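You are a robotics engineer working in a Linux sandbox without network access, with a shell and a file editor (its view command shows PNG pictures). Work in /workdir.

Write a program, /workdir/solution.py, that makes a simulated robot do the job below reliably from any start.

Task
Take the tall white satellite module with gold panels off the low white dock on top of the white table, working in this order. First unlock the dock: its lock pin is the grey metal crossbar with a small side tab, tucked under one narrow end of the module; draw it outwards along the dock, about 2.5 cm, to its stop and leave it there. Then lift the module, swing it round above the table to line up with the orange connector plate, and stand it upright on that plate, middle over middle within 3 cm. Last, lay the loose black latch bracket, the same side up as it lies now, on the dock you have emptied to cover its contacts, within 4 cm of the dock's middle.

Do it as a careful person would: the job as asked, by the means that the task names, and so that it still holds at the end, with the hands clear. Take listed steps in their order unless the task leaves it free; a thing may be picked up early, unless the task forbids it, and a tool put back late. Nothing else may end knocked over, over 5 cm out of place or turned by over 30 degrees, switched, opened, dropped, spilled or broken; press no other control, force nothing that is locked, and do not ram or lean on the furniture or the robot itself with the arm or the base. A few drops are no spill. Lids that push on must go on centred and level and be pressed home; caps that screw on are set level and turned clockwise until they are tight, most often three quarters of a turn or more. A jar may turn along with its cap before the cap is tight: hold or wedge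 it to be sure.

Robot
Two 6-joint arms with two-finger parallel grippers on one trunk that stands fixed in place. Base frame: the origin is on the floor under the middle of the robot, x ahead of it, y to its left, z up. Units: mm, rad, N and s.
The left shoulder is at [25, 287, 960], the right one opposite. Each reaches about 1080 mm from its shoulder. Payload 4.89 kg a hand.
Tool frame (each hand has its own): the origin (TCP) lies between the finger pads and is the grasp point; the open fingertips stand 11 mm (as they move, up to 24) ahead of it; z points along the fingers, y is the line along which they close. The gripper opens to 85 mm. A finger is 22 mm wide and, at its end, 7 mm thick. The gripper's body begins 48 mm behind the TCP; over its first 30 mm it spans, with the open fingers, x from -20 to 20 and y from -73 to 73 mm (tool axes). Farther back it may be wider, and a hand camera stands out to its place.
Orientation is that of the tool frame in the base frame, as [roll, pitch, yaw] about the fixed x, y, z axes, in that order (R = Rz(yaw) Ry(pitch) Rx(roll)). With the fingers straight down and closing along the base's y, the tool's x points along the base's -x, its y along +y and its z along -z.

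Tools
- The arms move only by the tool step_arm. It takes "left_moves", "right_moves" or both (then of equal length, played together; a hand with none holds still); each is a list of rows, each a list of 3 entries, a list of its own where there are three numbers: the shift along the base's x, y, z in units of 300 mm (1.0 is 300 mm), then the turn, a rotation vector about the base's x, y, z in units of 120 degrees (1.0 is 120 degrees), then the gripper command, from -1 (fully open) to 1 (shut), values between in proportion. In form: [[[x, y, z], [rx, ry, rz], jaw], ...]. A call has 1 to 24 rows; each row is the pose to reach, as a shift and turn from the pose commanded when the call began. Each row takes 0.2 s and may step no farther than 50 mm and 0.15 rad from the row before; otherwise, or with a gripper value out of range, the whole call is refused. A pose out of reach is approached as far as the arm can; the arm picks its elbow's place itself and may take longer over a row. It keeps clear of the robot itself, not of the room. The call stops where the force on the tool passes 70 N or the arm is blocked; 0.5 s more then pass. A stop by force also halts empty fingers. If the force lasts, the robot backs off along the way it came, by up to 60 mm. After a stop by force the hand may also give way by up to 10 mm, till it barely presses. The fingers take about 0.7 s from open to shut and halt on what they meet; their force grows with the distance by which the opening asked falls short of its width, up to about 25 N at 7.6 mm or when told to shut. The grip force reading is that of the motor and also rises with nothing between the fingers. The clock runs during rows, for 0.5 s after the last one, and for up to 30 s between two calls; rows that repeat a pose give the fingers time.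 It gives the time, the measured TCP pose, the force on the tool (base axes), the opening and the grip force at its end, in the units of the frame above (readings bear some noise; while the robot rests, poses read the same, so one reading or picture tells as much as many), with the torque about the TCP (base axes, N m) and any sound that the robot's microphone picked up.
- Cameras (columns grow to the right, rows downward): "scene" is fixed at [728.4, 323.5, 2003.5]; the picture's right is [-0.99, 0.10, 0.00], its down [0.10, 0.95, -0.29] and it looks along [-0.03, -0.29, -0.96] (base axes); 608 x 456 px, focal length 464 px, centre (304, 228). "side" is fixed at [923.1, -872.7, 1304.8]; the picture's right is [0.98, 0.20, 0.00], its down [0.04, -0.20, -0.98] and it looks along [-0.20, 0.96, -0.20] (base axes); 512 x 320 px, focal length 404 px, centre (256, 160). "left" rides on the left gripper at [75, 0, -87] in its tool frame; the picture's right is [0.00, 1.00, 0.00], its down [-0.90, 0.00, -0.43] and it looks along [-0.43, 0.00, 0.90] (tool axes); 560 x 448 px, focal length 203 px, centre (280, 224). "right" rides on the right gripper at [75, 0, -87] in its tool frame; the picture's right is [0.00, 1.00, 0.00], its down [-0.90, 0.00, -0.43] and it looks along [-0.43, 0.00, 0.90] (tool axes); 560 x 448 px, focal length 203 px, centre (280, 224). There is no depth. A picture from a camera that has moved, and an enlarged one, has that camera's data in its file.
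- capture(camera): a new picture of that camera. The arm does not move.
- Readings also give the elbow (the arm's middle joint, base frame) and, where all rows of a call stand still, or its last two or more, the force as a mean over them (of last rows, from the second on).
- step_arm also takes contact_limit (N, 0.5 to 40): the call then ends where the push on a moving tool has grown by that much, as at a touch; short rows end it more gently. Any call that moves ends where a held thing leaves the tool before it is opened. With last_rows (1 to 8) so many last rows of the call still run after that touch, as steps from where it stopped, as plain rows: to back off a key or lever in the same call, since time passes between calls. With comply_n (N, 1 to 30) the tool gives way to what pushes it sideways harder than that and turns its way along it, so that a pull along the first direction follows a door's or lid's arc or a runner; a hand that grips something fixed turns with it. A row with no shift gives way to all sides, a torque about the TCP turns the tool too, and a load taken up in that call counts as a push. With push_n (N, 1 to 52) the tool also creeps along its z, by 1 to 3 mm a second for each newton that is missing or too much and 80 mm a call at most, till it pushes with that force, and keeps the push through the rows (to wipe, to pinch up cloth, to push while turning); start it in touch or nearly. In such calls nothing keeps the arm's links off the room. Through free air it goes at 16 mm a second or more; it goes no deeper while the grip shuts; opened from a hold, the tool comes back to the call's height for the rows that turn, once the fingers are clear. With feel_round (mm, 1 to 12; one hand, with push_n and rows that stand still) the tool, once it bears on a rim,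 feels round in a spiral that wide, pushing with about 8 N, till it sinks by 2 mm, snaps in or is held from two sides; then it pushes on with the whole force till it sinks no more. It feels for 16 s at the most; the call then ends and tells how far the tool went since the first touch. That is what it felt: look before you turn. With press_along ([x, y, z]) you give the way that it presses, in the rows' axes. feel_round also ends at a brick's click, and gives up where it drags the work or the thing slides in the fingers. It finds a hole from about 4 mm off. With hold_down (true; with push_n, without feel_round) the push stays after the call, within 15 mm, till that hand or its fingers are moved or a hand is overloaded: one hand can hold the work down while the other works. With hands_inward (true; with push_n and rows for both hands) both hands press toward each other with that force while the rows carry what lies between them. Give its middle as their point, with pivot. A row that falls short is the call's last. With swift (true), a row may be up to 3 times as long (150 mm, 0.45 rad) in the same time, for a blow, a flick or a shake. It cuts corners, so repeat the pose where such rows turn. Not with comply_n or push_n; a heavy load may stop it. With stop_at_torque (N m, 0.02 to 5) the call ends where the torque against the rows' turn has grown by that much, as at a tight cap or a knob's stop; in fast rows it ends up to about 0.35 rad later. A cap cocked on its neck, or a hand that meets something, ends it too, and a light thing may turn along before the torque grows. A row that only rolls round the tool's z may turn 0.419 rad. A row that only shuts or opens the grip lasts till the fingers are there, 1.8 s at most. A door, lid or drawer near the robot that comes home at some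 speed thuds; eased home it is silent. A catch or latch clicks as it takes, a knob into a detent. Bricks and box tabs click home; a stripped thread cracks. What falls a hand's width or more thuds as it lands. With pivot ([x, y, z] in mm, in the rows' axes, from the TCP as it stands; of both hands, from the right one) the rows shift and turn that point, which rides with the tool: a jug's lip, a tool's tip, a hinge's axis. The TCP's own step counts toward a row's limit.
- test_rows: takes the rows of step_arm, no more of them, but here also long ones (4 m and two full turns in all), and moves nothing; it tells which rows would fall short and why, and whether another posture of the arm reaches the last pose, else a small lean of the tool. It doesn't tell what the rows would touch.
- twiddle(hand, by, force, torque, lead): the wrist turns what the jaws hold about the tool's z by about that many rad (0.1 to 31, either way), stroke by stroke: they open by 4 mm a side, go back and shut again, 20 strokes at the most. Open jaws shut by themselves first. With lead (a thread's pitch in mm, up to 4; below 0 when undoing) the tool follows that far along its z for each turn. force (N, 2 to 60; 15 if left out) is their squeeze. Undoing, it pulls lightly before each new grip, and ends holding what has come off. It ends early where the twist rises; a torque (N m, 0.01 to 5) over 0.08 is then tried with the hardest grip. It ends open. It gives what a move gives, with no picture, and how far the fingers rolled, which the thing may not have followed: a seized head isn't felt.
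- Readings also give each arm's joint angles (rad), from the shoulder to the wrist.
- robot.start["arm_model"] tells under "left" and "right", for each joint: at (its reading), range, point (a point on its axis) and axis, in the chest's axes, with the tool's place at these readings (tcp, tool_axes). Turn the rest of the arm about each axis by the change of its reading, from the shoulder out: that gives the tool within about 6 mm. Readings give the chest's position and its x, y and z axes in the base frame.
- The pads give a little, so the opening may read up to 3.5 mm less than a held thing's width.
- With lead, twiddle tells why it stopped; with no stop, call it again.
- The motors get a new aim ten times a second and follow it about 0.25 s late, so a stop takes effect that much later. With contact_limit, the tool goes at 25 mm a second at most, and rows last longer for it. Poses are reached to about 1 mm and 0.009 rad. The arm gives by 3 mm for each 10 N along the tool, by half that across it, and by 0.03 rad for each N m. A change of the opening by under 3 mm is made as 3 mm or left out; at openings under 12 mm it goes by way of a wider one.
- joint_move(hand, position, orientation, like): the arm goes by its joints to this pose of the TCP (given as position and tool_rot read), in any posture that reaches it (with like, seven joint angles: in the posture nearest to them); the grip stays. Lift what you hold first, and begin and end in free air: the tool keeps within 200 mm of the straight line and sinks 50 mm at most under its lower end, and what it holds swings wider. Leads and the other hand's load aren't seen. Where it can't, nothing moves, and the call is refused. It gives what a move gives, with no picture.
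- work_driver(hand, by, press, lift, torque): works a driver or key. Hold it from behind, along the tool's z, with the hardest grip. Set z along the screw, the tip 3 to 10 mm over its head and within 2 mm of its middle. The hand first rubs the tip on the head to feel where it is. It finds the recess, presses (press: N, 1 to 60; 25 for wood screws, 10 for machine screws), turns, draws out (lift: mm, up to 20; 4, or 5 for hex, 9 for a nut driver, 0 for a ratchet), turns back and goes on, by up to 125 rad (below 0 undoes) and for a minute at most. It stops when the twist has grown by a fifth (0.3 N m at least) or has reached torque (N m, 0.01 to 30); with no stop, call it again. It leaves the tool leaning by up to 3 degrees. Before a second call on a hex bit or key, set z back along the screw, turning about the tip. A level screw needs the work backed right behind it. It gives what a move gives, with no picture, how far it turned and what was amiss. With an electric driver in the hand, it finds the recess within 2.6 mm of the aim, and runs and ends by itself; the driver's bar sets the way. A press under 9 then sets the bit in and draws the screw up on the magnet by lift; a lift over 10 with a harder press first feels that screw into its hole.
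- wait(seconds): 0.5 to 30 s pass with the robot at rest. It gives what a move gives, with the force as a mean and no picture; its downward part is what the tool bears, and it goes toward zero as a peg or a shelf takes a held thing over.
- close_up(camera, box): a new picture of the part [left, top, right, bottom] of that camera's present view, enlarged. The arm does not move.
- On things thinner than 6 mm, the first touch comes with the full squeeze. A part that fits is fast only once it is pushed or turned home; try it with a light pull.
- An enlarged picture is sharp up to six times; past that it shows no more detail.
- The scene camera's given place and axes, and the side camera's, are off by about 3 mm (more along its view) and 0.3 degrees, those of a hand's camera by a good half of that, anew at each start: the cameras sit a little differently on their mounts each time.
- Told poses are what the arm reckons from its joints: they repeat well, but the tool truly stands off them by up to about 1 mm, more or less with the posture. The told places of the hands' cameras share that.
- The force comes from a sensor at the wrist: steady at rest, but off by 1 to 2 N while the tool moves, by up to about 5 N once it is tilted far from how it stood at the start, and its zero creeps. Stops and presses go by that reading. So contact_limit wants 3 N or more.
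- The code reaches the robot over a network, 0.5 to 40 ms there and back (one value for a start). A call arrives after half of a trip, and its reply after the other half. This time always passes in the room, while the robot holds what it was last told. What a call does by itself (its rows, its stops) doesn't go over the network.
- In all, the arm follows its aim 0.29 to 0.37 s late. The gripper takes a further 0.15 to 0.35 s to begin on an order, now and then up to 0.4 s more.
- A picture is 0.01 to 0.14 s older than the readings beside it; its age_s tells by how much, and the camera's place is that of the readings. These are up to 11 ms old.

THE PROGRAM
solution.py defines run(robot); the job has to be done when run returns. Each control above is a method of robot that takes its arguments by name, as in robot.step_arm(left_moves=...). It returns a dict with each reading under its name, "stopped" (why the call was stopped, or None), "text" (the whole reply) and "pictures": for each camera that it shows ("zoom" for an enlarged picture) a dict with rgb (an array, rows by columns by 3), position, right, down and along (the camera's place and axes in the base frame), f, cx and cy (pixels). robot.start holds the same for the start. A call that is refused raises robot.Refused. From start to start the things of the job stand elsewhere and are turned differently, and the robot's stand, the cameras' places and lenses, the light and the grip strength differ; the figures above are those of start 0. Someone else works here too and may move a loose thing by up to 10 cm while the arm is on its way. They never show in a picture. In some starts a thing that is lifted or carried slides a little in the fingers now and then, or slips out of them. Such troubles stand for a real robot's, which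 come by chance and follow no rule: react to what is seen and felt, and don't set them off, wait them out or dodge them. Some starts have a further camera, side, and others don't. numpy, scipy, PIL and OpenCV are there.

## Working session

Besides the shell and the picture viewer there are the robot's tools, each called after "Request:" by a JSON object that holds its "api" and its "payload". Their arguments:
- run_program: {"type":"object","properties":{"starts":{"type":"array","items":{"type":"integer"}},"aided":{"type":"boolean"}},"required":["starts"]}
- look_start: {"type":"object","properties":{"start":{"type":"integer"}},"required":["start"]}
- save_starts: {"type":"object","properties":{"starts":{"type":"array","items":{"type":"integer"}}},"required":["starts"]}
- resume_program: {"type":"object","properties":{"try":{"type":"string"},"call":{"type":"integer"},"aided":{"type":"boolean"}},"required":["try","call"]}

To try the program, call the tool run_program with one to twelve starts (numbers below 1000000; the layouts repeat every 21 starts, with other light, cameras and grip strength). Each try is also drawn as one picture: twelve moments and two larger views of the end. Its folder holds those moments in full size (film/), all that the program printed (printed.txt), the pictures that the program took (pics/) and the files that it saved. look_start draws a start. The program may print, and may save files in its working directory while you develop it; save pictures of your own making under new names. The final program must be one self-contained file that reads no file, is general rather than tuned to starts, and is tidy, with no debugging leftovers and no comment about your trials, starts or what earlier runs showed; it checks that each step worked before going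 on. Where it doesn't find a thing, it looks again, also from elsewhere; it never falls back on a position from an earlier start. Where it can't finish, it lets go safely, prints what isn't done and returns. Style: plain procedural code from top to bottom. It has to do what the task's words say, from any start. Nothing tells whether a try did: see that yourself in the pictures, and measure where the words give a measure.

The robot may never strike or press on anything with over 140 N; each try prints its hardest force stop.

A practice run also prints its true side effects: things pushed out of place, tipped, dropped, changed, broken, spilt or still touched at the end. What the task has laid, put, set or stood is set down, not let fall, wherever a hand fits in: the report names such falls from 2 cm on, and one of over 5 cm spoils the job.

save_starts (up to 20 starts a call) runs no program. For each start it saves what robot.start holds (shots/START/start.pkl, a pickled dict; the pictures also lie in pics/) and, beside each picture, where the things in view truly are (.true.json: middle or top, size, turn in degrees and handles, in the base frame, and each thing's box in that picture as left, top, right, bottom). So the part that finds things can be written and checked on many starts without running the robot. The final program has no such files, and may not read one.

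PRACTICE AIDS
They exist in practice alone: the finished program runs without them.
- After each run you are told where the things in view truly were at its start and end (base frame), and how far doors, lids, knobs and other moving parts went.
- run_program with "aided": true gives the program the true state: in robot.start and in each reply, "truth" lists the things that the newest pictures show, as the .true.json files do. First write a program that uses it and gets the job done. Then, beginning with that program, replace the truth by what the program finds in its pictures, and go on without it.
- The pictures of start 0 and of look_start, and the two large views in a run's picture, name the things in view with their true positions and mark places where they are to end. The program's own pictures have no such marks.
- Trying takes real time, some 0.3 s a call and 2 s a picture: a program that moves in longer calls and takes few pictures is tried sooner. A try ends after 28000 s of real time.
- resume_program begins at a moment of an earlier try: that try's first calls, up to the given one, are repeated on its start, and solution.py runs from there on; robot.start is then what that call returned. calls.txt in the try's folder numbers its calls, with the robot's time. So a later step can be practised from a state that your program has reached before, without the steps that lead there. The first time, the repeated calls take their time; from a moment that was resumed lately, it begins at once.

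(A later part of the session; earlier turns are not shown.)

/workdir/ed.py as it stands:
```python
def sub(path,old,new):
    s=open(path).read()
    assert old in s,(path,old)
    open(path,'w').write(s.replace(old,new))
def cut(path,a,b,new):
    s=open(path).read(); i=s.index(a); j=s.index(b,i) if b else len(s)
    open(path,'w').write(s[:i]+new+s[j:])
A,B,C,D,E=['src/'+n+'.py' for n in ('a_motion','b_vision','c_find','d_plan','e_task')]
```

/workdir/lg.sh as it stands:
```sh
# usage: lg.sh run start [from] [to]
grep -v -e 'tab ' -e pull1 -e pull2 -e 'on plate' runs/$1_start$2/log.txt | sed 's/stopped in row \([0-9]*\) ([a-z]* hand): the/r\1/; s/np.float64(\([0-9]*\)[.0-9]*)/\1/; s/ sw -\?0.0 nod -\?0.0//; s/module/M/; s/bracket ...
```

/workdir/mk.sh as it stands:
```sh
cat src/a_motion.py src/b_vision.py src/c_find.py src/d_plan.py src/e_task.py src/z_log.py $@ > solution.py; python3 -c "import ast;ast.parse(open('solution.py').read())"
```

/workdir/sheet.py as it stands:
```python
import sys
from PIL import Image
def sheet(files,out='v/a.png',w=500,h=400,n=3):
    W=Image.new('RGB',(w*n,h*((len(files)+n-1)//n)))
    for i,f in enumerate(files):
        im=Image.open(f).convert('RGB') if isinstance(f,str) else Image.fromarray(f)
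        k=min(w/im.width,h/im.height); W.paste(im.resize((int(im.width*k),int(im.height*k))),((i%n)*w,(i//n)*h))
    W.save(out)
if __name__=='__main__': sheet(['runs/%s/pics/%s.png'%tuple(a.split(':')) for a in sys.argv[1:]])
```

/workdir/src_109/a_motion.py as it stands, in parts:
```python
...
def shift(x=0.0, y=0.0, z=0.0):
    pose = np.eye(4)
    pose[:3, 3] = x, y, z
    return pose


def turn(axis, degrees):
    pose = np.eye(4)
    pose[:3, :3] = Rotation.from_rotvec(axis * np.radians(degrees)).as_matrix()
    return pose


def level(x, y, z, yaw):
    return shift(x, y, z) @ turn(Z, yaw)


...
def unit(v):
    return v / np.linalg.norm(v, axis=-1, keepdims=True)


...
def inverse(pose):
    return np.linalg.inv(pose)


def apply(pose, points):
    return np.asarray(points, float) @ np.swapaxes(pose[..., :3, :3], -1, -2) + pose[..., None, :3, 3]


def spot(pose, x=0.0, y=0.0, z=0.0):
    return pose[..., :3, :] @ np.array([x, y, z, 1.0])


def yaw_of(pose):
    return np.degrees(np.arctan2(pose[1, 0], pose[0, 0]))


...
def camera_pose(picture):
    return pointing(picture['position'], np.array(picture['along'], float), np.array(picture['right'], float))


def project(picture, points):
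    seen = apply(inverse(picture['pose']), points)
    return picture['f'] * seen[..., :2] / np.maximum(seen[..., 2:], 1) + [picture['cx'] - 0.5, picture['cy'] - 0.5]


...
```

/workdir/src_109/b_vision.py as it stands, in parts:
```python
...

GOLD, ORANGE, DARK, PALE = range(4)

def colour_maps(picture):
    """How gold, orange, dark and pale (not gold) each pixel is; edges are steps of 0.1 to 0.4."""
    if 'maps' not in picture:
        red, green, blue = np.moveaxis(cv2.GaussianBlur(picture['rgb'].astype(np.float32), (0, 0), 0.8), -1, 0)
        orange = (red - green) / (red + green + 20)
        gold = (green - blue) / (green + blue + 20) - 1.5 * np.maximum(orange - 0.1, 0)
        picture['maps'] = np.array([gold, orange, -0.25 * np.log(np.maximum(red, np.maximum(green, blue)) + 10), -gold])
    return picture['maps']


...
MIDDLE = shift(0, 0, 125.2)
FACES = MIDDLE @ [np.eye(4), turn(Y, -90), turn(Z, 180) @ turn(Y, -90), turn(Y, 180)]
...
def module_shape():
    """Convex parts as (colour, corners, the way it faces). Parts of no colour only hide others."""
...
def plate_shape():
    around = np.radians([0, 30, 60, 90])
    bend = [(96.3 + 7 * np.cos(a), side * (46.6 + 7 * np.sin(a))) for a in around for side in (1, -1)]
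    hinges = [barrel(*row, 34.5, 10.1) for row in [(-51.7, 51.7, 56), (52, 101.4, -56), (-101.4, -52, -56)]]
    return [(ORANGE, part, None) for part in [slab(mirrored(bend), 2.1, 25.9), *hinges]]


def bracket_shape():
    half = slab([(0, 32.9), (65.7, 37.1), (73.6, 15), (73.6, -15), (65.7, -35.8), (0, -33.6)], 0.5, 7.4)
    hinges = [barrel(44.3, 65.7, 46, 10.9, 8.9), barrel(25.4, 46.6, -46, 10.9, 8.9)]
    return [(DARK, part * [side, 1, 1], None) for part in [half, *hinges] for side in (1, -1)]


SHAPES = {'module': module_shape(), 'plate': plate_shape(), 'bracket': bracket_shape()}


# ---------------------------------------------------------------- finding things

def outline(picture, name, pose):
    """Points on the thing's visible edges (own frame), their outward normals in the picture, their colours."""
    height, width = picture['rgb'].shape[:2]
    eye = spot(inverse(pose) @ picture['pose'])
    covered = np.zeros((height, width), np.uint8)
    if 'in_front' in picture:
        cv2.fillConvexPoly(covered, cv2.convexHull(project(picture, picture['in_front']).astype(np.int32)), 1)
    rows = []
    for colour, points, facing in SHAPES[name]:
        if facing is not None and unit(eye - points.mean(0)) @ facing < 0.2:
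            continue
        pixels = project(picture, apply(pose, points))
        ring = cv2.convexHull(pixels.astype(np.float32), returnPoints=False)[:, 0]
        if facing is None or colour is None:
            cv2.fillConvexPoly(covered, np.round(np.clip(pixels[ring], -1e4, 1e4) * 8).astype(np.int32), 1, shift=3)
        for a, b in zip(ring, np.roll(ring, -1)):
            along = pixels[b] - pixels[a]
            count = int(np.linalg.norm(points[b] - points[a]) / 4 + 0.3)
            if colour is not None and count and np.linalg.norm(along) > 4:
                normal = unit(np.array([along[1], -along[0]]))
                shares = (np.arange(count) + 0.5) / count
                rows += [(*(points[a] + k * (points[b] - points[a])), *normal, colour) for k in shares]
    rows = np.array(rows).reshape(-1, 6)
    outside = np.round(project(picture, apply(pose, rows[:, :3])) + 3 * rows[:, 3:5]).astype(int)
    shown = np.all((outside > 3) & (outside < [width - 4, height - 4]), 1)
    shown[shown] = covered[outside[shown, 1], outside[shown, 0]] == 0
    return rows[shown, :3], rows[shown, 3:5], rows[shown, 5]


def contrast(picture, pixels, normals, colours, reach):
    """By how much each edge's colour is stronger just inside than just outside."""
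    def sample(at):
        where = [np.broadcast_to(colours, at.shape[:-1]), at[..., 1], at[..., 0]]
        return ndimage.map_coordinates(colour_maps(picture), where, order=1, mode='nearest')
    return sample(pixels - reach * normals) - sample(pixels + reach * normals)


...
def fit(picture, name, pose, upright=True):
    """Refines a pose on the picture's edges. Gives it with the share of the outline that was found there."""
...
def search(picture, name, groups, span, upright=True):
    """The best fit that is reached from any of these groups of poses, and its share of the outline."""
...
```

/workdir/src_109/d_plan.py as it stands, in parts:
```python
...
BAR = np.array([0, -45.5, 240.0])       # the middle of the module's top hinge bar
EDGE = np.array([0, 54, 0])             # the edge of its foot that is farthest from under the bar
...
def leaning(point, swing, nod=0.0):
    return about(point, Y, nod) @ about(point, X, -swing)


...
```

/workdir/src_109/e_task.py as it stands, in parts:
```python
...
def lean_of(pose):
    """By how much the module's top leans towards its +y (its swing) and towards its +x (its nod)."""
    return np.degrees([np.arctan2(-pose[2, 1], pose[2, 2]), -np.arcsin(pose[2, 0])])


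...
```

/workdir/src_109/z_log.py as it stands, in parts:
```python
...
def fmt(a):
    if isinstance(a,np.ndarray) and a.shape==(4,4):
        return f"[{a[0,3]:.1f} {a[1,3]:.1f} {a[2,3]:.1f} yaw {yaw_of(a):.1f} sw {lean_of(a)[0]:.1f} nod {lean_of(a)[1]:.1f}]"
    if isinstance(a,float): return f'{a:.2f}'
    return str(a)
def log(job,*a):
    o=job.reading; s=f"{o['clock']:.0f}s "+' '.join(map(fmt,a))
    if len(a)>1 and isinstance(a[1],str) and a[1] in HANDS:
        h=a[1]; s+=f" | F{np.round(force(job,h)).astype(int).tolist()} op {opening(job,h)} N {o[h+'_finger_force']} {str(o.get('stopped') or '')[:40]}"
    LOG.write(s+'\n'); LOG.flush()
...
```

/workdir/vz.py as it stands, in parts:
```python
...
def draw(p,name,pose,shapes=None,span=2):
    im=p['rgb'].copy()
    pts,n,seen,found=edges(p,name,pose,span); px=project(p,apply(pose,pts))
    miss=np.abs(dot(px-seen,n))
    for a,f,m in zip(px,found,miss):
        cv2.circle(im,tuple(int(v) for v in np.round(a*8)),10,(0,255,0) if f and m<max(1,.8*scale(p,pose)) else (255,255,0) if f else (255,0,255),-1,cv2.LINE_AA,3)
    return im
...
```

View /workdir/v/a.png

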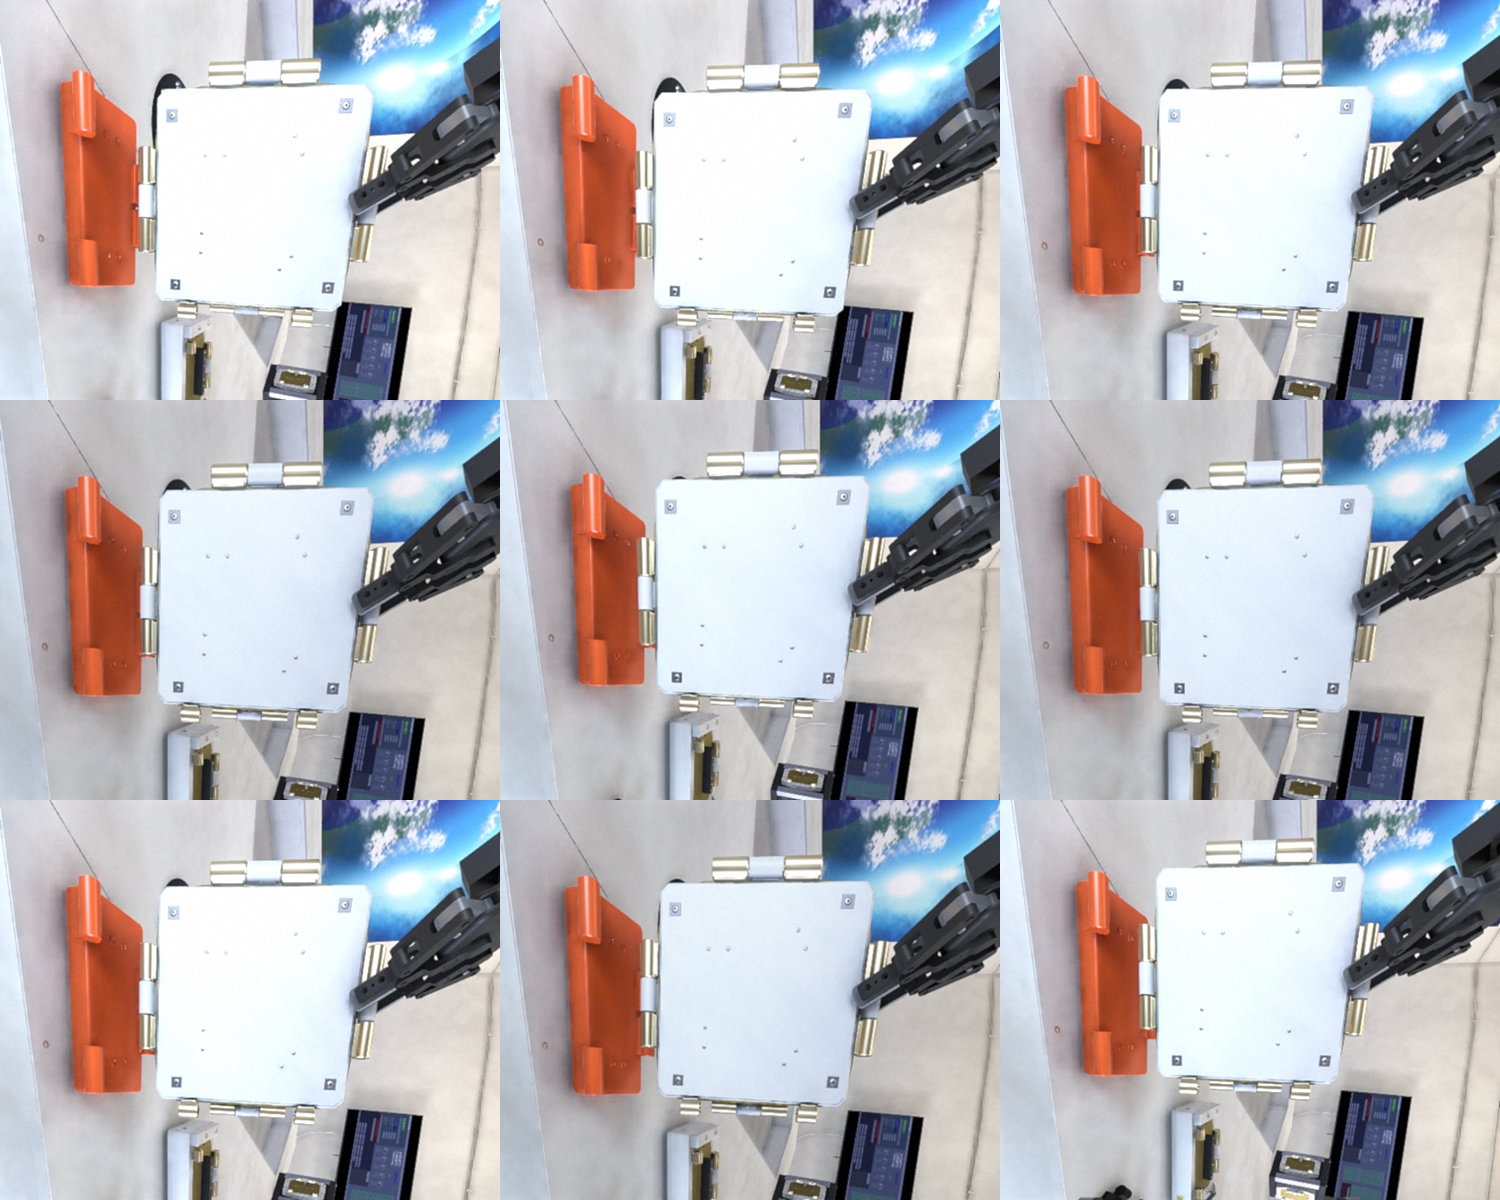

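Request:
{"api": "run_program", "payload": {"starts": [554,561,560], "aided": true}}

```text
start 554: the program ran to its end; ended at 209 s after 94 calls; force stops 0; side effects: none; picture: runs/110_start554/film.png
truly, at the start (base frame, mm): corner dock lock pin middle [932.0, 183.0, 985.0], slid to 26.0 (shut 0.0, open 26.0); satellite module middle [915.0, 247.0, 1100.0], turned -62.0 degrees; spare connector plate middle [585.0, 409.0, 942.0], turned -67.0 degrees; small latch bracket middle [732.0, 95.0, 930.0], turned 163.0 degrees; corner dock middle [915.0, 247.0, 956.0], turned -62.0 degrees
truly, at the end (base frame, mm): corner dock lock pin middle [944.0, 160.0, 985.0], slid to -0.0 (shut 0.0, open 26.0); satellite module middle [606.0, 417.0, 1072.0], turned -67.0 degrees; spare connector plate middle [585.0, 409.0, 942.0], turned -67.0 degrees; small latch bracket middle [916.0, 249.0, 1005.0], turned 118.0 degrees; corner dock middle [915.0, 247.0, 956.0], turned -62.0 degrees
truly, parts that move: corner dock lock pin slides from 0 (shut) to 26 (open) mm: 26 at the start, -0 to 26 on the way, -0 at the end; corner dock contact block slides from 0 (shut) to 3 (open) mm: -0 at the start, -0 to -0 on the way, -0 at the end

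start 561: the program ran to its end; ended at 342 s after 131 calls; force stops 0; side effects: none; picture: runs/110_start561/film.png
truly, at the start (base frame, mm): corner dock lock pin middle [1001.0, -246.0, 985.0], slid to 26.0 (shut 0.0, open 26.0); satellite module middle [1034.0, -189.0, 1100.0], turned -107.0 degrees; spare connector plate middle [942.0, 350.0, 942.0], turned 40.0 degrees; small latch bracket middle [813.0, -115.0, 930.0], turned 178.0 degrees; corner dock middle [1034.0, -189.0, 956.0], turned -107.0 degrees
truly, at the end (base frame, mm): corner dock lock pin middle [993.0, -271.0, 985.0], slid to 0.0 (shut 0.0, open 26.0); satellite module middle [948.0, 345.0, 1089.0], turned -132.0 degrees; spare connector plate middle [946.0, 347.0, 942.0], turned 44.0 degrees; small latch bracket middle [1037.0, -178.0, 1005.0], turned 73.0 degrees; corner dock middle [1034.0, -189.0, 956.0], turned -107.0 degrees
truly, parts that move: corner dock lock pin slides from 0 (shut) to 26 (open) mm: 26 at the start, -0 to 26 on the way, 0 at the end; corner dock contact block slides from 0 (shut) to 3 (open) mm: -0 at the start, -0 to 1.4 on the way, -0 at the end

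start 560: the program ran to its end; ended at 267 s after 108 calls; force stops 0; side effects: none; picture: runs/110_start560/film.png
truly, at the start (base frame, mm): corner dock lock pin middle [859.0, -600.0, 985.0], slid to 26.0 (shut 0.0, open 26.0); satellite module middle [892.0, -543.0, 1100.0], turned -107.0 degrees; spare connector plate middle [853.0, -1.0, 942.0], turned 137.0 degrees; small latch bracket middle [682.0, -434.0, 930.0], turned 136.0 degrees; corner dock middle [892.0, -543.0, 956.0], turned -107.0 degrees
truly, at the end (base frame, mm): corner dock lock pin middle [852.0, -625.0, 985.0], slid to -0.0 (shut 0.0, open 26.0); satellite module middle [857.0, -1.0, 1089.0], turned -48.0 degrees; spare connector plate middle [853.0, -1.0, 942.0], turned 137.0 degrees; small latch bracket middle [889.0, -542.0, 1005.0], turned 72.0 degrees; corner dock middle [892.0, -543.0, 956.0], turned -107.0 degrees
truly, parts that move: corner dock lock pin slides from 0 (shut) to 26 (open) mm: 26 at the start, -0 to 26 on the way, -0 at the end; corner dock contact block slides from 0 (shut) to 3 (open) mm: -0 at the start, -0 to 1.6 on the way, -0 at the end
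```

```bash
cd /workdir; sh lg.sh 110 554 | cut -c1-170 | head -60; cat runs/109_start554/pics/068_zoom.json; cat vz.py
```

```text
5s sighting M scene [915.5 247.7 975.0 yaw -62.4] 0.94
8s sighting plate scene [587.3 406.4 920.0 yaw -66.6] 0.83
8s sighting B scene [733.1 94.3 920.0 yaw 162.7] 0.84
14s inspect M L [914.3 247.2 976.0 yaw -62.1 sw 0.1 nod 0.0] 0.92
35s inspect M L [914.8 247.7 975.7 yaw -62.2 sw 0.1 nod -0.0] 1.00
39s sighting plate scene [587.4 406.3 920.0 yaw -66.6] 0.83
39s plan (77, [('l', (30, 30, 0, 12))]) 0 [597.9 409.7 947.0 yaw -66.6]
57s narrow L | F[-2, 3, 0] op 28.1 N 0.1 
59s deep L 0.20 | F[-3, 3, 0] op 28.4 N 0.2 r9 force 
60s bar shut L -0.10 | F[-4, 2, 0] op 25.9 N 19.9 
83s watch M L [537.0 384.7 1007.6 yaw -68.8 sw 29.2 nod -0.5] 0.46 slid [ 0.   4.9 -0.6] 17.40
83s back L | F[-3, 2, -13] op 25.6 N 19.6 
99s sighting plate scene [587.3 406.4 920.0 yaw -66.6] 0.83
99s plan (177, [('l', (30, 30, 0, 12))]) 0 [597.8 409.8 947.0 yaw -66.6]
119s watch M L [566.5 410.4 991.6 yaw -65.6 sw 20.4 nod 2.8] 0.77 slid [-1.6  7.3 -6.9] 8.50
119s watch plate L [584.6 410.0 923.0 yaw -66.6] 0.99
119s miss L [10.  30.1  3.8] -1.10 | F[-2, 2, -13] op 26.3 N 19.9 
123s watch M L [596.3 413.7 996.0 yaw -66.5 sw 20.5 nod 3.1] 0.75 slid [-1.   7.2 -6.6] 8.70
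123s watch plate L [584.9 410.0 923.1 yaw -66.6 sw 0.1 nod 0.0] 0.99
123s miss L [ 0.7  1.7 -0.1] -0.10 | F[-3, 2, -13] op 26.3 N 19.5 
124s watch M L [600.1 414.7 995.4 yaw -67.1 sw 20.1 nod 2.9] 0.77 slid [-1.2  7.3 -6.6] 8.30
124s watch plate L [584.7 410.0 923.1 yaw -66.6 sw 0.3 nod 0.0] 1.00
124s miss L [-0.4 -2.4 -0.1] 0.50 | F[-2, 2, -14] op 26.3 N 19.8 
126s watch M L [597.1 413.8 995.5 yaw -66.8 sw 20.3 nod 2.9] 0.77 slid [-1.1  7.6 -6.6] 8.60
126s watch plate L [584.9 410.1 923.0 yaw -66.7] 1.00
126s miss L [ 0.2  1.  -0.1] 0.10 | F[-2, 2, -13] op 26.3 N 19.9 
135s touch L -4.20 | F[-2, 2, -13] op 26.3 N 20.2 r7 force 
135s watch M L [606.6 417.2 963.1 yaw -67.3 sw 17.1 nod 2.7] 0.75 slid [-1.   4.4 -6.6] 5.50
140s rolled L | F[1, 2, 0] op 25.9 N 20.2 
142s watch M L [605.9 417.8 949.7 yaw -66.9 sw 0.3 nod 0.1] 0.98 slid [-0.7  7.  -7. ] 5.20
142s stood L [0.2 11.3 -0.4 yaw -0.2 sw 0.3 nod 0.1] | F[-1, 3, -5] op 25.9 N 19.6 r4 force 
142s release L [625.2 414.0 950.2 yaw -68.0 sw -16.9 nod -2.1] | F[-1, 3, -5] op 25.9 N 19.6 r4 force 
154s inspect M L [604.5 416.8 946.8 yaw -66.4 sw 0.6 nod 0.1] 0.96
158s inspect B L [732.8 95.0 918.5 yaw 162.8 sw -0.0 nod -0.2] 0.82
158s B on dock [49.4 -231.6 0.0 yaw -135.1]
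158s plan (38, [('l', (0.0, 55))]) 10 [914.4 247.2 993.0 yaw 117.9]
164s last look L [0.4 0.2 0.1 yaw -0.2 sw -0.1 nod -0.1] 0.78 | F[0, 0, 0] op 43.9 N 0.0 
170s waist shut L | F[0, 0, 0] op 22.0 N 19.7 
194s laid L [1.  0.8 0.3] | F[0, 0, 2] op 22.0 N 19.7 r12 force
200s inspect B L [916.1 248.7 993.8 yaw 118.1 sw -0.1 nod 0.0] 0.71
200s B on dock [-0.5 2.3 73.0 yaw -179.8]
204s inspect M L [604.4 416.7 946.3 yaw -66.7 sw 0.6 nod 0.1] 1.00
{"position": [264.0, 189.8, 1227.3], "right": [0.3049, 0.2045, 0.9301], "down": [0.1652, -0.9732, 0.1598], "along": [0.938, 0.105, -0.3306], "f": 376.8, "cx": 229.9, "cy": 415.4, "age_s": 0.027}from solution import *
import solution as S
from PIL import Image
import util,pickle,glob
def draw(p,name,pose,shapes=None,span=2):
    im=p['rgb'].copy()
    pts,n,seen,found=edges(p,name,pose,span); px=project(p,apply(pose,pts))
    miss=np.abs(dot(px-seen,n))
    for a,f,m in zip(px,found,miss):
        cv2.circle(im,tuple(int(v) for v in np.round(a*8)),10,(0,255,0) if f and m<max(1,.8*scale(p,pose)) else (255,255,0) if f else (255,0,255),-1,cv2.LINE_AA,3)
    return im
def views():
    out=[]
    for d in sorted(glob.glob('runs/*/views.pkl')):
        th,vs=pickle.load(open(d,'rb'))
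        for i,(n,p) in enumerate(vs):
            if n!='all': out.append((d.split('/')[1]+':'+str(i),n,p,th[n]))
    return out
```

```bash
cd /workdir; cat > t41.py <<'E'
from vz import *
import json,sys
from sheet import sheet
def load(path):
    p=json.load(open(path+'.json')); p['rgb']=np.array(Image.open(path+'.png').convert('RGB')); p['pose']=camera_pose(p); return p
def mk(x,y,z,yaw,sw,nod): return level(x,y,z,yaw)@turn(Y,nod)@turn(X,-sw)
if __name__=='__main__':
  ims=[]
  for n,g in (('053',(566,410,991,-65.6,20.4,2.8)),('068',(566,410,991,-65.6,20.4,2.8)),('074',(597,414,995,-66.8,20.3,2.9)),('093',(597,414,995,-66.8,20.3,2.9))):
    p=load(f'runs/109_start554/pics/{n}_zoom'); G=mk(*g); res=[]
    for sw in range(-12,13,3):
        pose,share=search(p,'module',[[G@leaning(BAR,sw)]],21,upright=False); res.append((share,pose))
        print(n,sw,fmt(pose),round(share,2),len(outline(p,'module',pose)[0]),spot(pose,*BAR).round())
    best=max(res,key=lambda r:r[0])[1]; ims.append(draw(p,'module',best))
  sheet(ims,w=700,h=560,n=2)
E
python3 t41.py
```

```text
053 -12 [626.0 418.5 997.9 yaw -66.3 sw 7.2 nod -1.1] 0.38 48 [ 610.  417. 1242.]
053 -9 [605.0 405.5 995.6 yaw -71.0 sw 13.3 nod -2.0] 0.54 48 [ 613.  417. 1240.]
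053 -6 [592.6 411.0 1000.9 yaw -61.0 sw 10.9 nod 1.5] 0.38 48 [ 596.  406. 1245.]
053 -3 [577.5 415.3 989.2 yaw -65.6 sw 17.4 nod 2.8] 0.0 48 [ 608.  416. 1232.]
053 0 [593.5 409.9 1000.3 yaw -63.1 sw 12.3 nod 1.3] 0.35 48 [ 602.  408. 1244.]
053 3 [543.4 396.1 1003.4 yaw -82.7 sw 26.2 nod -0.9] 0.35 48 [ 608.  408. 1239.]
053 6 [536.7 392.5 1012.9 yaw -54.8 sw 26.8 nod 5.5] 0.48 48 [ 605.  413. 1247.]
053 9 [526.9 376.1 1011.7 yaw -72.0 sw 35.8 nod -3.2] 0.42 48 [ 621.  420. 1233.]
053 12 [526.7 374.7 1011.5 yaw -69.8 sw 35.3 nod -2.8] 0.4 48 [ 618.  420. 1233.]
068 -12 [600.2 402.8 997.3 yaw -68.3 sw 12.1 nod -2.1] 0.58 48 [ 602.  413. 1241.]
068 -9 [593.8 412.7 1001.3 yaw -68.6 sw 13.4 nod 0.9] 0.33 48 [ 606.  413. 1245.]
068 -6 [589.1 420.6 988.0 yaw -65.6 sw 14.4 nod 2.8] 0.0 48 [ 608.  416. 1232.]
068 -3 [577.5 415.3 989.2 yaw -65.6 sw 17.4 nod 2.8] 0.0 48 [ 608.  416. 1232.]
068 0 [566.0 410.0 991.0 yaw -65.6 sw 20.4 nod 2.8] 0.0 48 [ 608.  416. 1232.]
068 3 [557.9 403.8 1007.8 yaw -63.5 sw 22.9 nod 3.2] 0.33 48 [ 610.  415. 1246.]
068 6 [530.4 388.2 1016.2 yaw -52.5 sw 27.3 nod 6.2] 0.52 48 [ 601.  410. 1249.]
068 9 [568.3 405.9 1005.2 yaw -65.7 sw 21.3 nod 2.2] 0.35 48 [ 613.  416. 1245.]
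068 12 [531.8 387.9 1014.3 yaw -54.1 sw 26.9 nod 5.3] 0.52 48 [ 600.  410. 1248.]
074 -12 [597.9 416.3 991.2 yaw -65.6 sw 13.0 nod 0.1] 0.46 48 [ 607.  420. 1235.]
074 -9 [601.0 417.3 991.4 yaw -66.2 sw 11.7 nod 0.1] 0.46 48 [ 605.  419. 1236.]
074 -6 [611.4 412.6 987.2 yaw -73.0 sw 12.2 nod -3.0] 0.54 48 [ 614.  427. 1231.]
074 -3 [603.4 414.2 988.6 yaw -68.7 sw 12.7 nod -2.0] 0.75 48 [ 608.  425. 1233.]
074 0 [593.7 411.3 988.8 yaw -67.3 sw 16.3 nod -1.8] 0.71 48 [ 612.  427. 1232.]
074 3 [604.3 414.7 988.6 yaw -68.8 sw 12.4 nod -1.9] 0.73 48 [ 608.  425. 1233.]
074 6 [591.9 416.1 984.7 yaw -62.8 sw 20.9 nod 1.3] 0.38 48 [ 633.  431. 1225.]
074 9 [522.8 373.9 1015.5 yaw -77.0 sw 34.5 nod -8.8] 0.23 48 [ 611.  429. 1236.]
074 12 [548.6 403.3 997.8 yaw -58.1 sw 34.9 nod 6.3] 0.29 48 [ 646.  435. 1219.]
093 -12 [600.2 414.0 986.9 yaw -70.5 sw 14.4 nod -2.2] 0.56 48 [ 612.  428. 1231.]
093 -9 [601.6 414.3 986.9 yaw -70.7 sw 13.9 nod -2.2] 0.56 48 [ 611.  428. 1231.]
093 -6 [621.8 433.9 990.7 yaw -68.1 sw 8.9 nod 0.5] 0.33 48 [ 616.  429. 1235.]
093 -3 [590.8 411.2 987.5 yaw -69.4 sw 17.7 nod -2.0] 0.56 48 [ 616.  430. 1230.]
093 0 [595.4 415.5 988.1 yaw -67.2 sw 14.1 nod -1.2] 0.54 48 [ 607.  426. 1232.]
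093 3 [597.2 392.2 1022.7 yaw -69.8 sw 23.7 nod 0.7] 0.4 48 [ 650.  408. 1261.]
093 6 [572.6 419.8 994.7 yaw -66.4 sw 20.9 nod 2.2] 0.35 48 [ 616.  429. 1235.]
093 9 [557.2 418.8 999.5 yaw -61.6 sw 22.6 nod 4.5] 0.33 48 [ 610.  426. 1238.]
093 12 [549.1 406.9 994.9 yaw -57.2 sw 34.9 nod 6.9] 0.29 48 [ 648.  438. 1216.]
```

View /workdir/v/a.png

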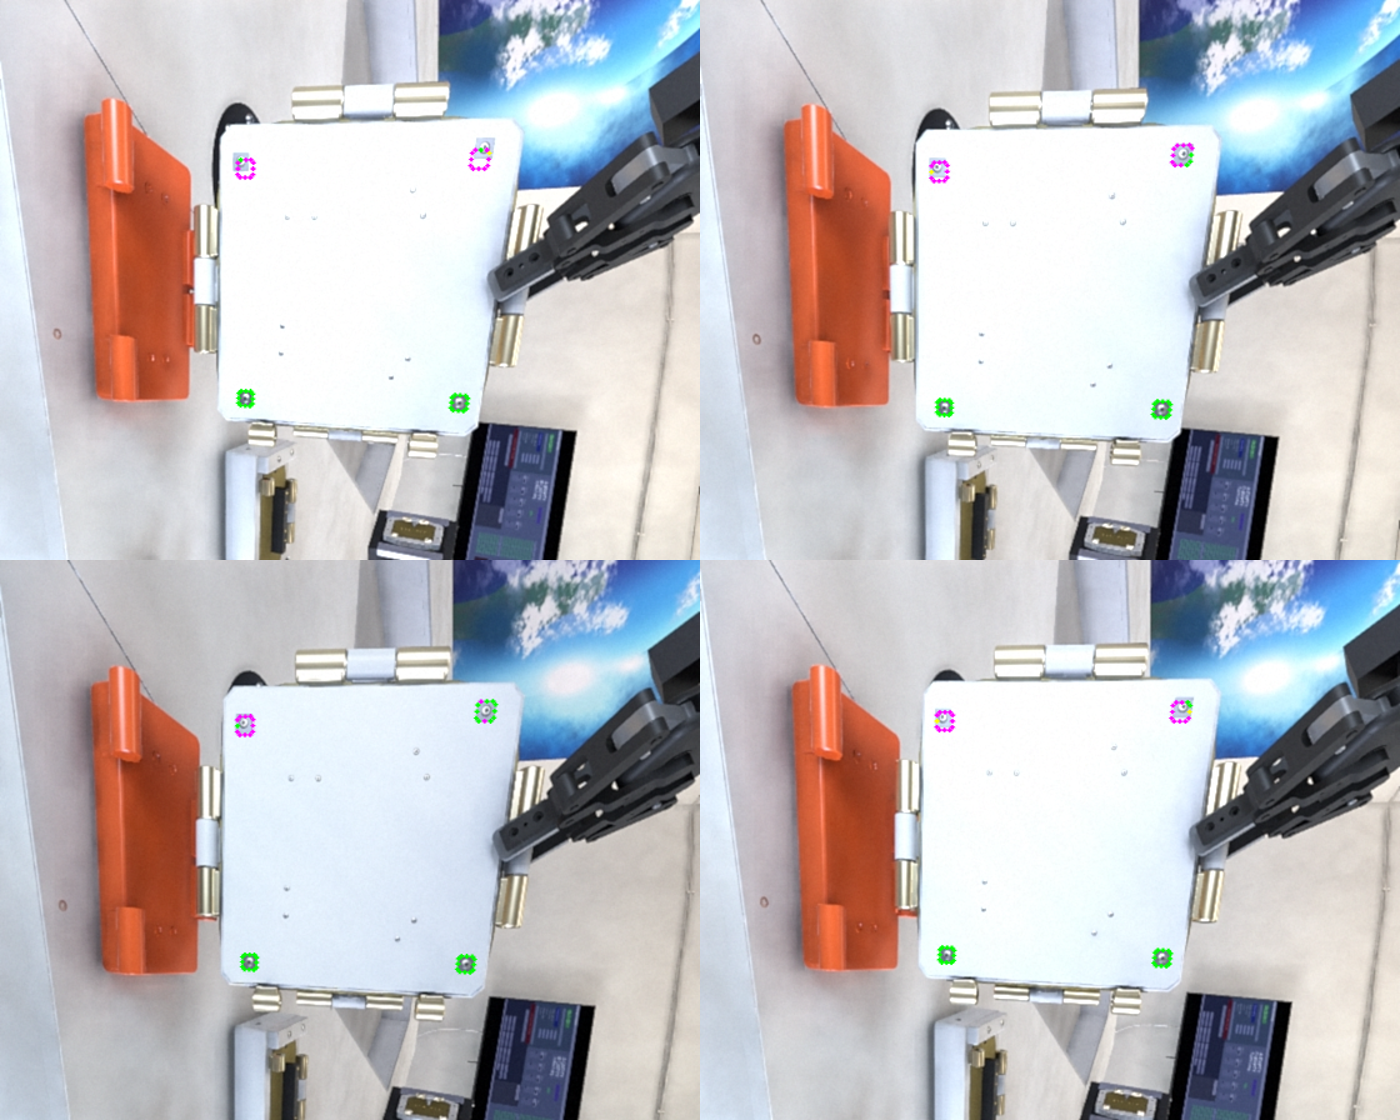

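```bash
cd /workdir; cat > t42.py <<'E'
from t41 import *
import re,os
def cases(pattern):
    out=[]
    for d in sorted(glob.glob(pattern)):
        if not os.path.exists(d+'/log.txt'): continue
        calls=[l.split() for l in open(d+'/calls.txt') if l.split()[-1] in('capture','close_up')]
        pics=[p[:-4] for p in sorted(glob.glob(d+'/pics/*.png')) if '/000_' not in p]
        if len(pics)!=len(calls): 
            calls=calls[:len(pics)]
        for l in open(d+'/log.txt'):
            m=re.match(r'(\d+)s (watch|inspect) module \w+ \[(\S+) (\S+) (\S+) yaw (\S+) sw (\S+) nod (\S+)\] (\S+)',l)
            if m:
                t=int(m.group(1)); k=[i for i,c in enumerate(calls) if abs(float(c[1])-t)<0.56 and c[-1]=='close_up']
                if k: out.append((pics[k[-1]],m.group(2),mk(*map(float,m.group(3,4,5,6,7,8))),float(m.group(9))))
    return out
if __name__=='__main__':
    C=cases('runs/10[58]_start*')+cases('runs/110_start*')+cases('runs/09[0-4]_start*')
    print(len(C)); S_=np.array([c[3] for c in C]); print(np.histogram(S_,[0,.5,.6,.7,.8,.9,1.01])[0])
    for path,kind,pose,share in C:
        if 0.4<share<0.8:
            p=load(path); pts,n,col=outline(p,'module',pose); px=project(p,apply(pose,pts))
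            c=np.max([contrast(p,px+o*n,n,col,1.5) for o in (-1,0,1)],0); mkr=np.abs(np.abs(pts[:,1])-50.2)<0.01
            print(path[5:],kind,share,len(pts),'markers',[round(float(np.median(x)),3) for x in np.array_split(c[mkr],4) if len(x)],'rest',np.round(np.median(c[~mkr]),2) if (~mkr).any() else '')
E
python3 t42.py 2>&1 | awk 'NR<3 || NR%2==0' | head -60
```

```text
591
[ 21   9   2  42  41 476]
105_start533/pics/053_zoom watch 0.79 48 markers [0.152, 0.178, 0.098, 0.016] rest 
105_start536/pics/066_zoom watch 0.78 116 markers [0.09, 0.129, 0.067, 0.033] rest 0.17
105_start538/pics/052_zoom watch 0.75 48 markers [0.028, 0.09, 0.179, 0.139] rest 
108_start542/pics/103_zoom inspect 0.71 157 markers [0.147, 0.145, 0.151, 0.082] rest 0.06
108_start545/pics/053_zoom watch 0.59 166 markers [0.088, 0.089, 0.125, 0.026] rest 0.05
108_start545/pics/059_zoom watch 0.73 154 markers [0.108, 0.112, 0.14, 0.057] rest 0.06
108_start545/pics/071_zoom inspect 0.67 157 markers [0.123, 0.114, 0.157, 0.074] rest 0.04
108_start545/pics/109_zoom inspect 0.58 48 markers [0.01, 0.174, 0.164, 0.029] rest 
108_start547/pics/058_zoom watch 0.78 153 markers [0.128, 0.153, 0.142, 0.092] rest 0.09
110_start554/pics/054_zoom watch 0.46 48 markers [0.126, 0.0, 0.191, 0.015] rest 
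110_start554/pics/072_zoom watch 0.75 48 markers [0.152, 0.125, 0.008, 0.088] rest 
110_start554/pics/076_zoom watch 0.77 48 markers [0.147, 0.129, 0.011, 0.092] rest 
092_start458/pics/066_zoom inspect 0.78 147 markers [0.086, 0.096, 0.127, 0.119] rest 0.13
092_start458/pics/126_zoom inspect 0.75 157 markers [0.128, 0.146, 0.169, 0.165] rest 0.13
092_start464/pics/053_zoom watch 0.75 48 markers [0.01, 0.071, 0.123, 0.057] rest 
092_start464/pics/088_zoom watch 0.77 48 markers [0.007, 0.09, 0.125, 0.123] rest 
092_start464/pics/094_zoom watch 0.77 48 markers [0.016, 0.1, 0.12, 0.132] rest 
092_start464/pics/100_zoom watch 0.77 48 markers [0.011, 0.099, 0.128, 0.135] rest 
092_start464/pics/106_zoom watch 0.79 48 markers [0.025, 0.116, 0.123, 0.154] rest 
092_start477/pics/062_zoom inspect 0.56 48 markers [0.186, 0.22, 0.013, 0.001] rest 
092_start477/pics/071_zoom inspect 0.58 48 markers [0.001, 0.229, 0.188, 0.002] rest 
092_start479/pics/099_zoom watch 0.79 48 markers [0.026, 0.101, 0.151, 0.086] rest 
092_start500/pics/132_zoom inspect 0.76 155 markers [0.133, 0.196, 0.203, 0.177] rest 0.14
093_start505/pics/078_zoom watch 0.77 149 markers [0.171, 0.209, 0.192, 0.095] rest 0.09
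093_start505/pics/086_zoom watch 0.79 153 markers [0.192, 0.209, 0.187, 0.133] rest 0.09
093_start508/pics/060_zoom inspect 0.54 122 markers [0.001, 0.011, -0.0, 0.001] rest 0.16
093_start508/pics/073_zoom inspect 0.5 133 markers [0.002, 0.016, 0.175, 0.002] rest 0.12
```

```bash
cd /workdir; cat > t43.py <<'E'
from t42 import *
C=[c for c in cases('runs/10[58]_start*')+cases('runs/110_start*')+cases('runs/09[0-4]_start*') if c[3]>0.93][::3]
offs=np.arange(-8,8.1,0.5); R={}
for path,kind,pose,share in C:
    p=load(path); pose,_=fit(p,'module',pose,False)
    for k,face in enumerate(pose@FACES):
        eye=spot(inverse(face)@p['pose']); side=np.sign(eye[1])
        if abs(unit(eye)[1])<0.4: continue
        seen=eye[2]>105
        for part,xs in (('outer',np.r_[-94:-81:3,82:95:3]),('inner',np.r_[-75:76:6])):
            P=np.array([[(x,50.2*side,105+o) for x in xs] for o in offs]); px=project(p,apply(face,P))
            v=np.median(ndimage.map_coordinates(colour_maps(p)[DARK],[px[...,1],px[...,0]],order=1,mode='nearest'),1)
            d=v[3:]-v[:-3]; j=np.abs(d).argmax(); R.setdefault((k,bool(seen),part),[]).append((offs[j]+0.75,d[j]))
for key in sorted(R):
    a=np.array(R[key]); print(key,len(a),'off',np.percentile(a[:,0],[10,25,50,75,90]),'step',np.round(np.percentile(a[:,1],[5,10,25,50,75]),3))
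E
time python3 t43.py
```

```text
(0, False, 'inner') 29 off [-2.75 -2.75 -2.75 -1.75 -1.15] step [-0.013  0.058  0.074  0.082  0.085]
(0, False, 'outer') 29 off [-1.25 -0.25  0.75  3.25  6.85] step [0.001 0.018 0.025 0.081 0.117]
(0, True, 'inner') 112 off [-2.75 -2.75 -2.75 -2.25  0.25] step [-0.064  0.05   0.061  0.08   0.095]
(0, True, 'outer') 112 off [-2.75   0.75   3.75   4.875  7.25 ] step [-0.041 -0.014  0.027  0.044  0.072]
(1, False, 'inner') 132 off [-2.75 -2.25 -2.25 -1.75 -1.25] step [-0.071  0.052  0.073  0.11   0.13 ]
(1, False, 'outer') 132 off [-3.75 -3.25 -1.75 -1.25 -0.75] step [-0.025 -0.01   0.013  0.024  0.046]
(1, True, 'inner') 9 off [-3.25 -2.75 -2.75 -2.75 -0.85] step [-0.021  0.025  0.058  0.072  0.201]
(1, True, 'outer') 9 off [0.45 1.25 2.25 2.25 3.85] step [-0.049 -0.047 -0.035 -0.028  0.052]
(2, False, 'inner') 123 off [-2.75 -1.75 -1.75 -0.25  0.25] step [-0.133 -0.123 -0.071  0.081  0.116]
(2, False, 'outer') 123 off [-3.25 -2.25 -1.25 -0.75  1.65] step [-0.038 -0.006  0.018  0.036  0.081]
(2, True, 'inner') 18 off [-2.4   -1.625  0.75   3.875  6.4  ] step [0.049 0.05  0.058 0.075 0.106]
(2, True, 'outer') 18 off [-2.4   -2.25  -1.25   3.125  4.05 ] step [-0.033 -0.033  0.029  0.042  0.065]
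(3, False, 'inner') 141 off [-3.75 -3.75 -3.25 -2.75 -2.75] step [0.066 0.077 0.09  0.123 0.171]
(3, False, 'outer') 141 off [-3.75 -3.75 -3.25 -2.75 -2.75] step [0.014 0.023 0.048 0.077 0.158]
real	0m8.869s
user	0m8.065s
sys	0m0.731s
```

```bash
cd /workdir; cat > /tmp/e.py <<'E'
import sys; sys.path.insert(0,'/workdir')
from ed import *
sub(B,"GOLD, ORANGE, DARK, PALE = range(4)","GOLD, ORANGE, DARK, PALE, LIGHT = range(5)")
sub(B,'''"""How gold, orange, dark and pale (not gold) each pixel is; edges are steps of 0.1 to 0.4."""''','''"""How gold, orange, dark, pale (not gold) and light each pixel is; edges are steps of 0.1 to 0.4."""''')
sub(B,'''        picture['maps'] = np.array([gold, orange, -0.25 * np.log(np.maximum(red, np.maximum(green, blue)) + 10), -gold])
''','''        light = 0.25 * np.log(np.maximum(red, np.maximum(green, blue)) + 10)
        picture['maps'] = np.array([gold, orange, -light, -gold, 1.5 * light])
''')
sub(B,'''SHAPES = {'module': module_shape(), 'plate': plate_shape(), 'bracket': bracket_shape()}
''','''SHAPES = {'module': module_shape(), 'plate': plate_shape(), 'bracket': bracket_shape()}
WALLS = [(LIGHT, apply(MIDDLE, list(product((-102.3, 102.3), [50.2 * side], (-102.1, 102.3)))), side * Y)
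         for side in (1, -1)]
''')
sub(B,"    for colour, points, facing in SHAPES[name]:\n","    for colour, points, facing in SHAPES[name] + picture.get('more_parts', []):\n")
E
python3 /tmp/e.py; sh mk.sh; cat > t44.py <<'E'
from t42 import *
from multiprocessing import Pool
def diff(a,b):
    r=inverse(a)@b; return [*(spot(r,*EDGE)-EDGE),*lean_of(r),yaw_of(r)]
def one(c):
    path,kind,pose,share=c; p=load(path); q=dict(p,more_parts=WALLS)
    old,so=fit(p,'module',pose,False)
    rng=np.random.default_rng(1); guess=pose@leaning(BAR,rng.uniform(-6,6),rng.uniform(-2,2))@shift(*rng.uniform(-4,4,3))
    new,sn=search(q,'module',[[guess@leaning(BAR,s) for s in range(-10,11,2)]],12,upright=False)
    return diff(old,new),so,sn,len(outline(p,'module',pose)[0]),new
if __name__=='__main__':
    C=cases('runs/10[58]_start*')+cases('runs/110_start*')+cases('runs/09[0-4]_start*')
    G=[c for c in C if c[3]>0.93][::6]; R=Pool(2).map(one,G)
    D=np.array([r[0] for r in R]); print(len(G),'median',np.median(D,0).round(2),'p90 abs',np.percentile(abs(D),90,axis=0).round(2),'max',abs(D).max(0).round(1)); print('share',np.percentile([r[2] for r in R],[0,10,50,90]).round(2))
    B=[c for c in C if 0.4<c[3]<0.8]
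    for c,r in zip(B,Pool(2).map(one,B)): print(c[0][5:],c[1],c[3],r[3],round(r[2],2),np.round(r[0],1))
E
time python3 t44.py | cut -c1-120
```

```text
72 median [ 0.06  0.79  1.28 -0.63  0.04 -0.04] p90 abs [0.9  1.48 2.79 1.3  0.16 0.45] max [ 8.2 10.4  5.9  3.6  0.8  1
share [0.48 0.69 0.78 0.84]
105_start531/pics/101_zoom inspect 0.75 48 0.53 [-9.4  3.8  1.4 -0.6  0.8  4.1]
105_start533/pics/053_zoom watch 0.79 48 0.67 [ 0.3 -3.  -1.7  1.3  0.4  0.2]
105_start533/pics/062_zoom watch 0.77 48 0.62 [-0.5 -1.9 -0.5  0.5  0.5  0.6]
105_start536/pics/066_zoom watch 0.78 116 0.67 [ 1.   0.4  3.8 -0.7  1.  -0.4]
105_start538/pics/050_zoom watch 0.75 48 0.7 [ 0.6  1.6  2.9 -1.6  0.2 -0.3]
105_start538/pics/052_zoom watch 0.75 48 0.69 [ 1.5  1.   1.8 -1.   0.1 -0.7]
105_start538/pics/056_zoom watch 0.77 48 0.71 [ 0.7 -0.5 -0.3  0.3 -0.  -0.4]
108_start542/pics/103_zoom inspect 0.71 157 0.8 [ 0.1  0.4 -0.   0.   0.  -0. ]
108_start542/pics/182_zoom inspect 0.69 157 0.79 [ 0.4  0.7 -0.  -0.  -0.  -0. ]
108_start545/pics/053_zoom watch 0.59 166 0.57 [-3.  -2.8  0.2  0.8  0.8  0.6]
108_start545/pics/055_zoom watch 0.71 156 0.61 [-1.9 -2.7  0.9  0.9  0.7  0.2]
108_start545/pics/059_zoom watch 0.73 154 0.65 [-1.8 -2.8  1.5  0.6  0.3  0.3]
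108_start545/pics/063_zoom watch 0.71 152 0.51 [-3.5 -8.8  2.2  2.6  0.8  0.3]
108_start545/pics/071_zoom inspect 0.67 157 0.62 [-1.7 -2.6  1.3  0.7  0.4  0.1]
108_start545/pics/109_zoom inspect 0.58 48 0.67 [ 0.4 -3.8  0.3  1.1  0.  -0.1]
108_start545/pics/109_zoom inspect 0.58 48 0.67 [ 0.4 -3.8  0.3  1.1  0.  -0.1]
108_start547/pics/051_zoom watch 0.71 150 0.68 [ 0.1  0.1 -0.   0.1 -0.  -0.1]
108_start547/pics/058_zoom watch 0.78 153 0.47 [-3.8 11.9 -4.8 -2.8  0.6  0.2]
108_start547/pics/061_zoom watch 0.78 152 0.79 [ 0.6 -0.3  0.   0.1 -0.  -0.2]
110_start554/pics/054_zoom watch 0.46 48 0.37 [-6.9 -6.5  5.1  2.3 -0.6  5.8]
110_start554/pics/069_zoom watch 0.77 48 0.69 [ 1.8  0.7  1.3 -0.8 -0.3  0.2]
110_start554/pics/072_zoom watch 0.75 48 0.69 [ 1.2  3.7  2.6 -1.8 -0.3  0.6]
110_start554/pics/074_zoom watch 0.77 48 0.69 [ 2.   1.8  1.9 -1.3 -0.4  0.3]
110_start554/pics/076_zoom watch 0.77 48 0.72 [ 1.5  1.8  1.8 -1.3 -0.2  0.3]
110_start554/pics/081_zoom watch 0.75 48 0.68 [ 0.4 -5.5 -1.6  1.  -0.2  0.7]
092_start458/pics/066_zoom inspect 0.78 147 0.66 [-0.2  0.3  0.5 -0.1 -0.   0.1]
092_start458/pics/100_zoom inspect 0.74 156 0.74 [ 0.3  0.4  0.8 -0.3 -0.  -0.3]
092_start458/pics/126_zoom inspect 0.75 157 0.73 [ 0.3  0.   1.  -0.3 -0.  -0.2]
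092_start464/pics/051_zoom watch 0.75 48 0.74 [-2.4 -3.3  0.3  0.9  0.3  0.8]
092_start464/pics/053_zoom watch 0.75 48 0.78 [ 0.7  0.5 -2.2  0.9  0.1 -0.2]
092_start464/pics/057_zoom watch 0.77 48 0.69 [-2.5 -4.  -0.4  1.6  0.2  1. ]
092_start464/pics/088_zoom watch 0.77 48 0.7 [ 0.9 -0.5 -0.2  0.3 -0.1 -0.5]
092_start464/pics/091_zoom watch 0.77 48 0.49 [ -5.6 -13.7  -1.9   4.9   1.4   1.7]
092_start464/pics/094_zoom watch 0.77 48 0.7 [ 1.1 -0.4 -0.2  0.2 -0.2 -0.6]
092_start464/pics/096_zoom watch 0.77 48 0.69 [ 1.2 -0.6 -0.1  0.2 -0.1 -0.7]
092_start464/pics/100_zoom watch 0.77 48 0.74 [ 2.  -0.9 -0.7  0.6 -0.2 -1.1]
092_start464/pics/102_zoom watch 0.77 48 0.72 [ 0.8 -1.  -0.   0.3 -0.1 -0.4]
092_start464/pics/106_zoom watch 0.79 48 0.67 [ 0.8 -0.2  0.5 -0.2 -0.2 -0.4]
092_start464/pics/116_zoom inspect 0.73 155 0.67 [ 0.2  0.2  0.3 -0.2 -0.  -0.1]
092_start477/pics/062_zoom inspect 0.56 48 0.2 [ 1.7 -0.2  3.   2.6  0.7 -2.6]
092_start477/pics/062_zoom inspect 0.44 48 0.25 [ -2.  -35.4  -3.9   7.9   1.3   2.1]
092_start477/pics/071_zoom inspect 0.58 48 0.3 [  0.5 -28.1   2.6   8.8   0.8  -2.3]
092_start477/pics/071_zoom inspect 0.58 48 0.3 [  0.5 -28.1   2.6   8.8   0.8  -2.3]
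092_start479/pics/099_zoom watch 0.79 48 0.66 [-1.   2.2  5.2 -2.8  0.3  0.5]
092_start479/pics/149_zoom inspect 0.79 157 0.84 [ 0.8  0.4  0.6 -0.3 -0.2 -0.3]
092_start500/pics/132_zoom inspect 0.76 155 0.75 [ 0.7  0.5  0.6 -0.3 -0.1 -0.4]
092_start500/pics/156_zoom inspect 0.75 155 0.75 [ 0.4 -0.   0.3 -0.1 -0.1 -0.1]
093_start505/pics/078_zoom watch 0.77 149 0.74 [-0.4  1.   0.2 -0.1  0.1  0. ]
093_start505/pics/083_zoom watch 0.78 152 0.77 [-0.3  0.7 -0.1  0.   0.   0. ]
093_start505/pics/086_zoom watch 0.79 153 0.77 [-0.2  0.8 -0.2  0.   0.  -0. ]
093_start506/pics/102_zoom inspect 0.73 157 0.75 [ 0.3  0.4  0.3 -0.2 -0.1 -0.1]
093_start508/pics/060_zoom inspect 0.54 122 0.74 [-0.8  0.1  0.1  0.1  0.1  0.3]
093_start508/pics/073_zoom inspect 0.59 124 0.74 [ 0.3 -5.1 -1.5  0.4  0.6 -2.3]
093_start508/pics/073_zoom inspect 0.5 133 0.34 [-4.   1.   1.3  0.4  1.2 -1. ]
093_start515/pics/050_zoom watch 0.78 123 0.77 [ 0.5  0.1  0.2 -0.   0.  -0.2]
real	0m19.925s
user	0m35.406s
sys	0m0.978s
```

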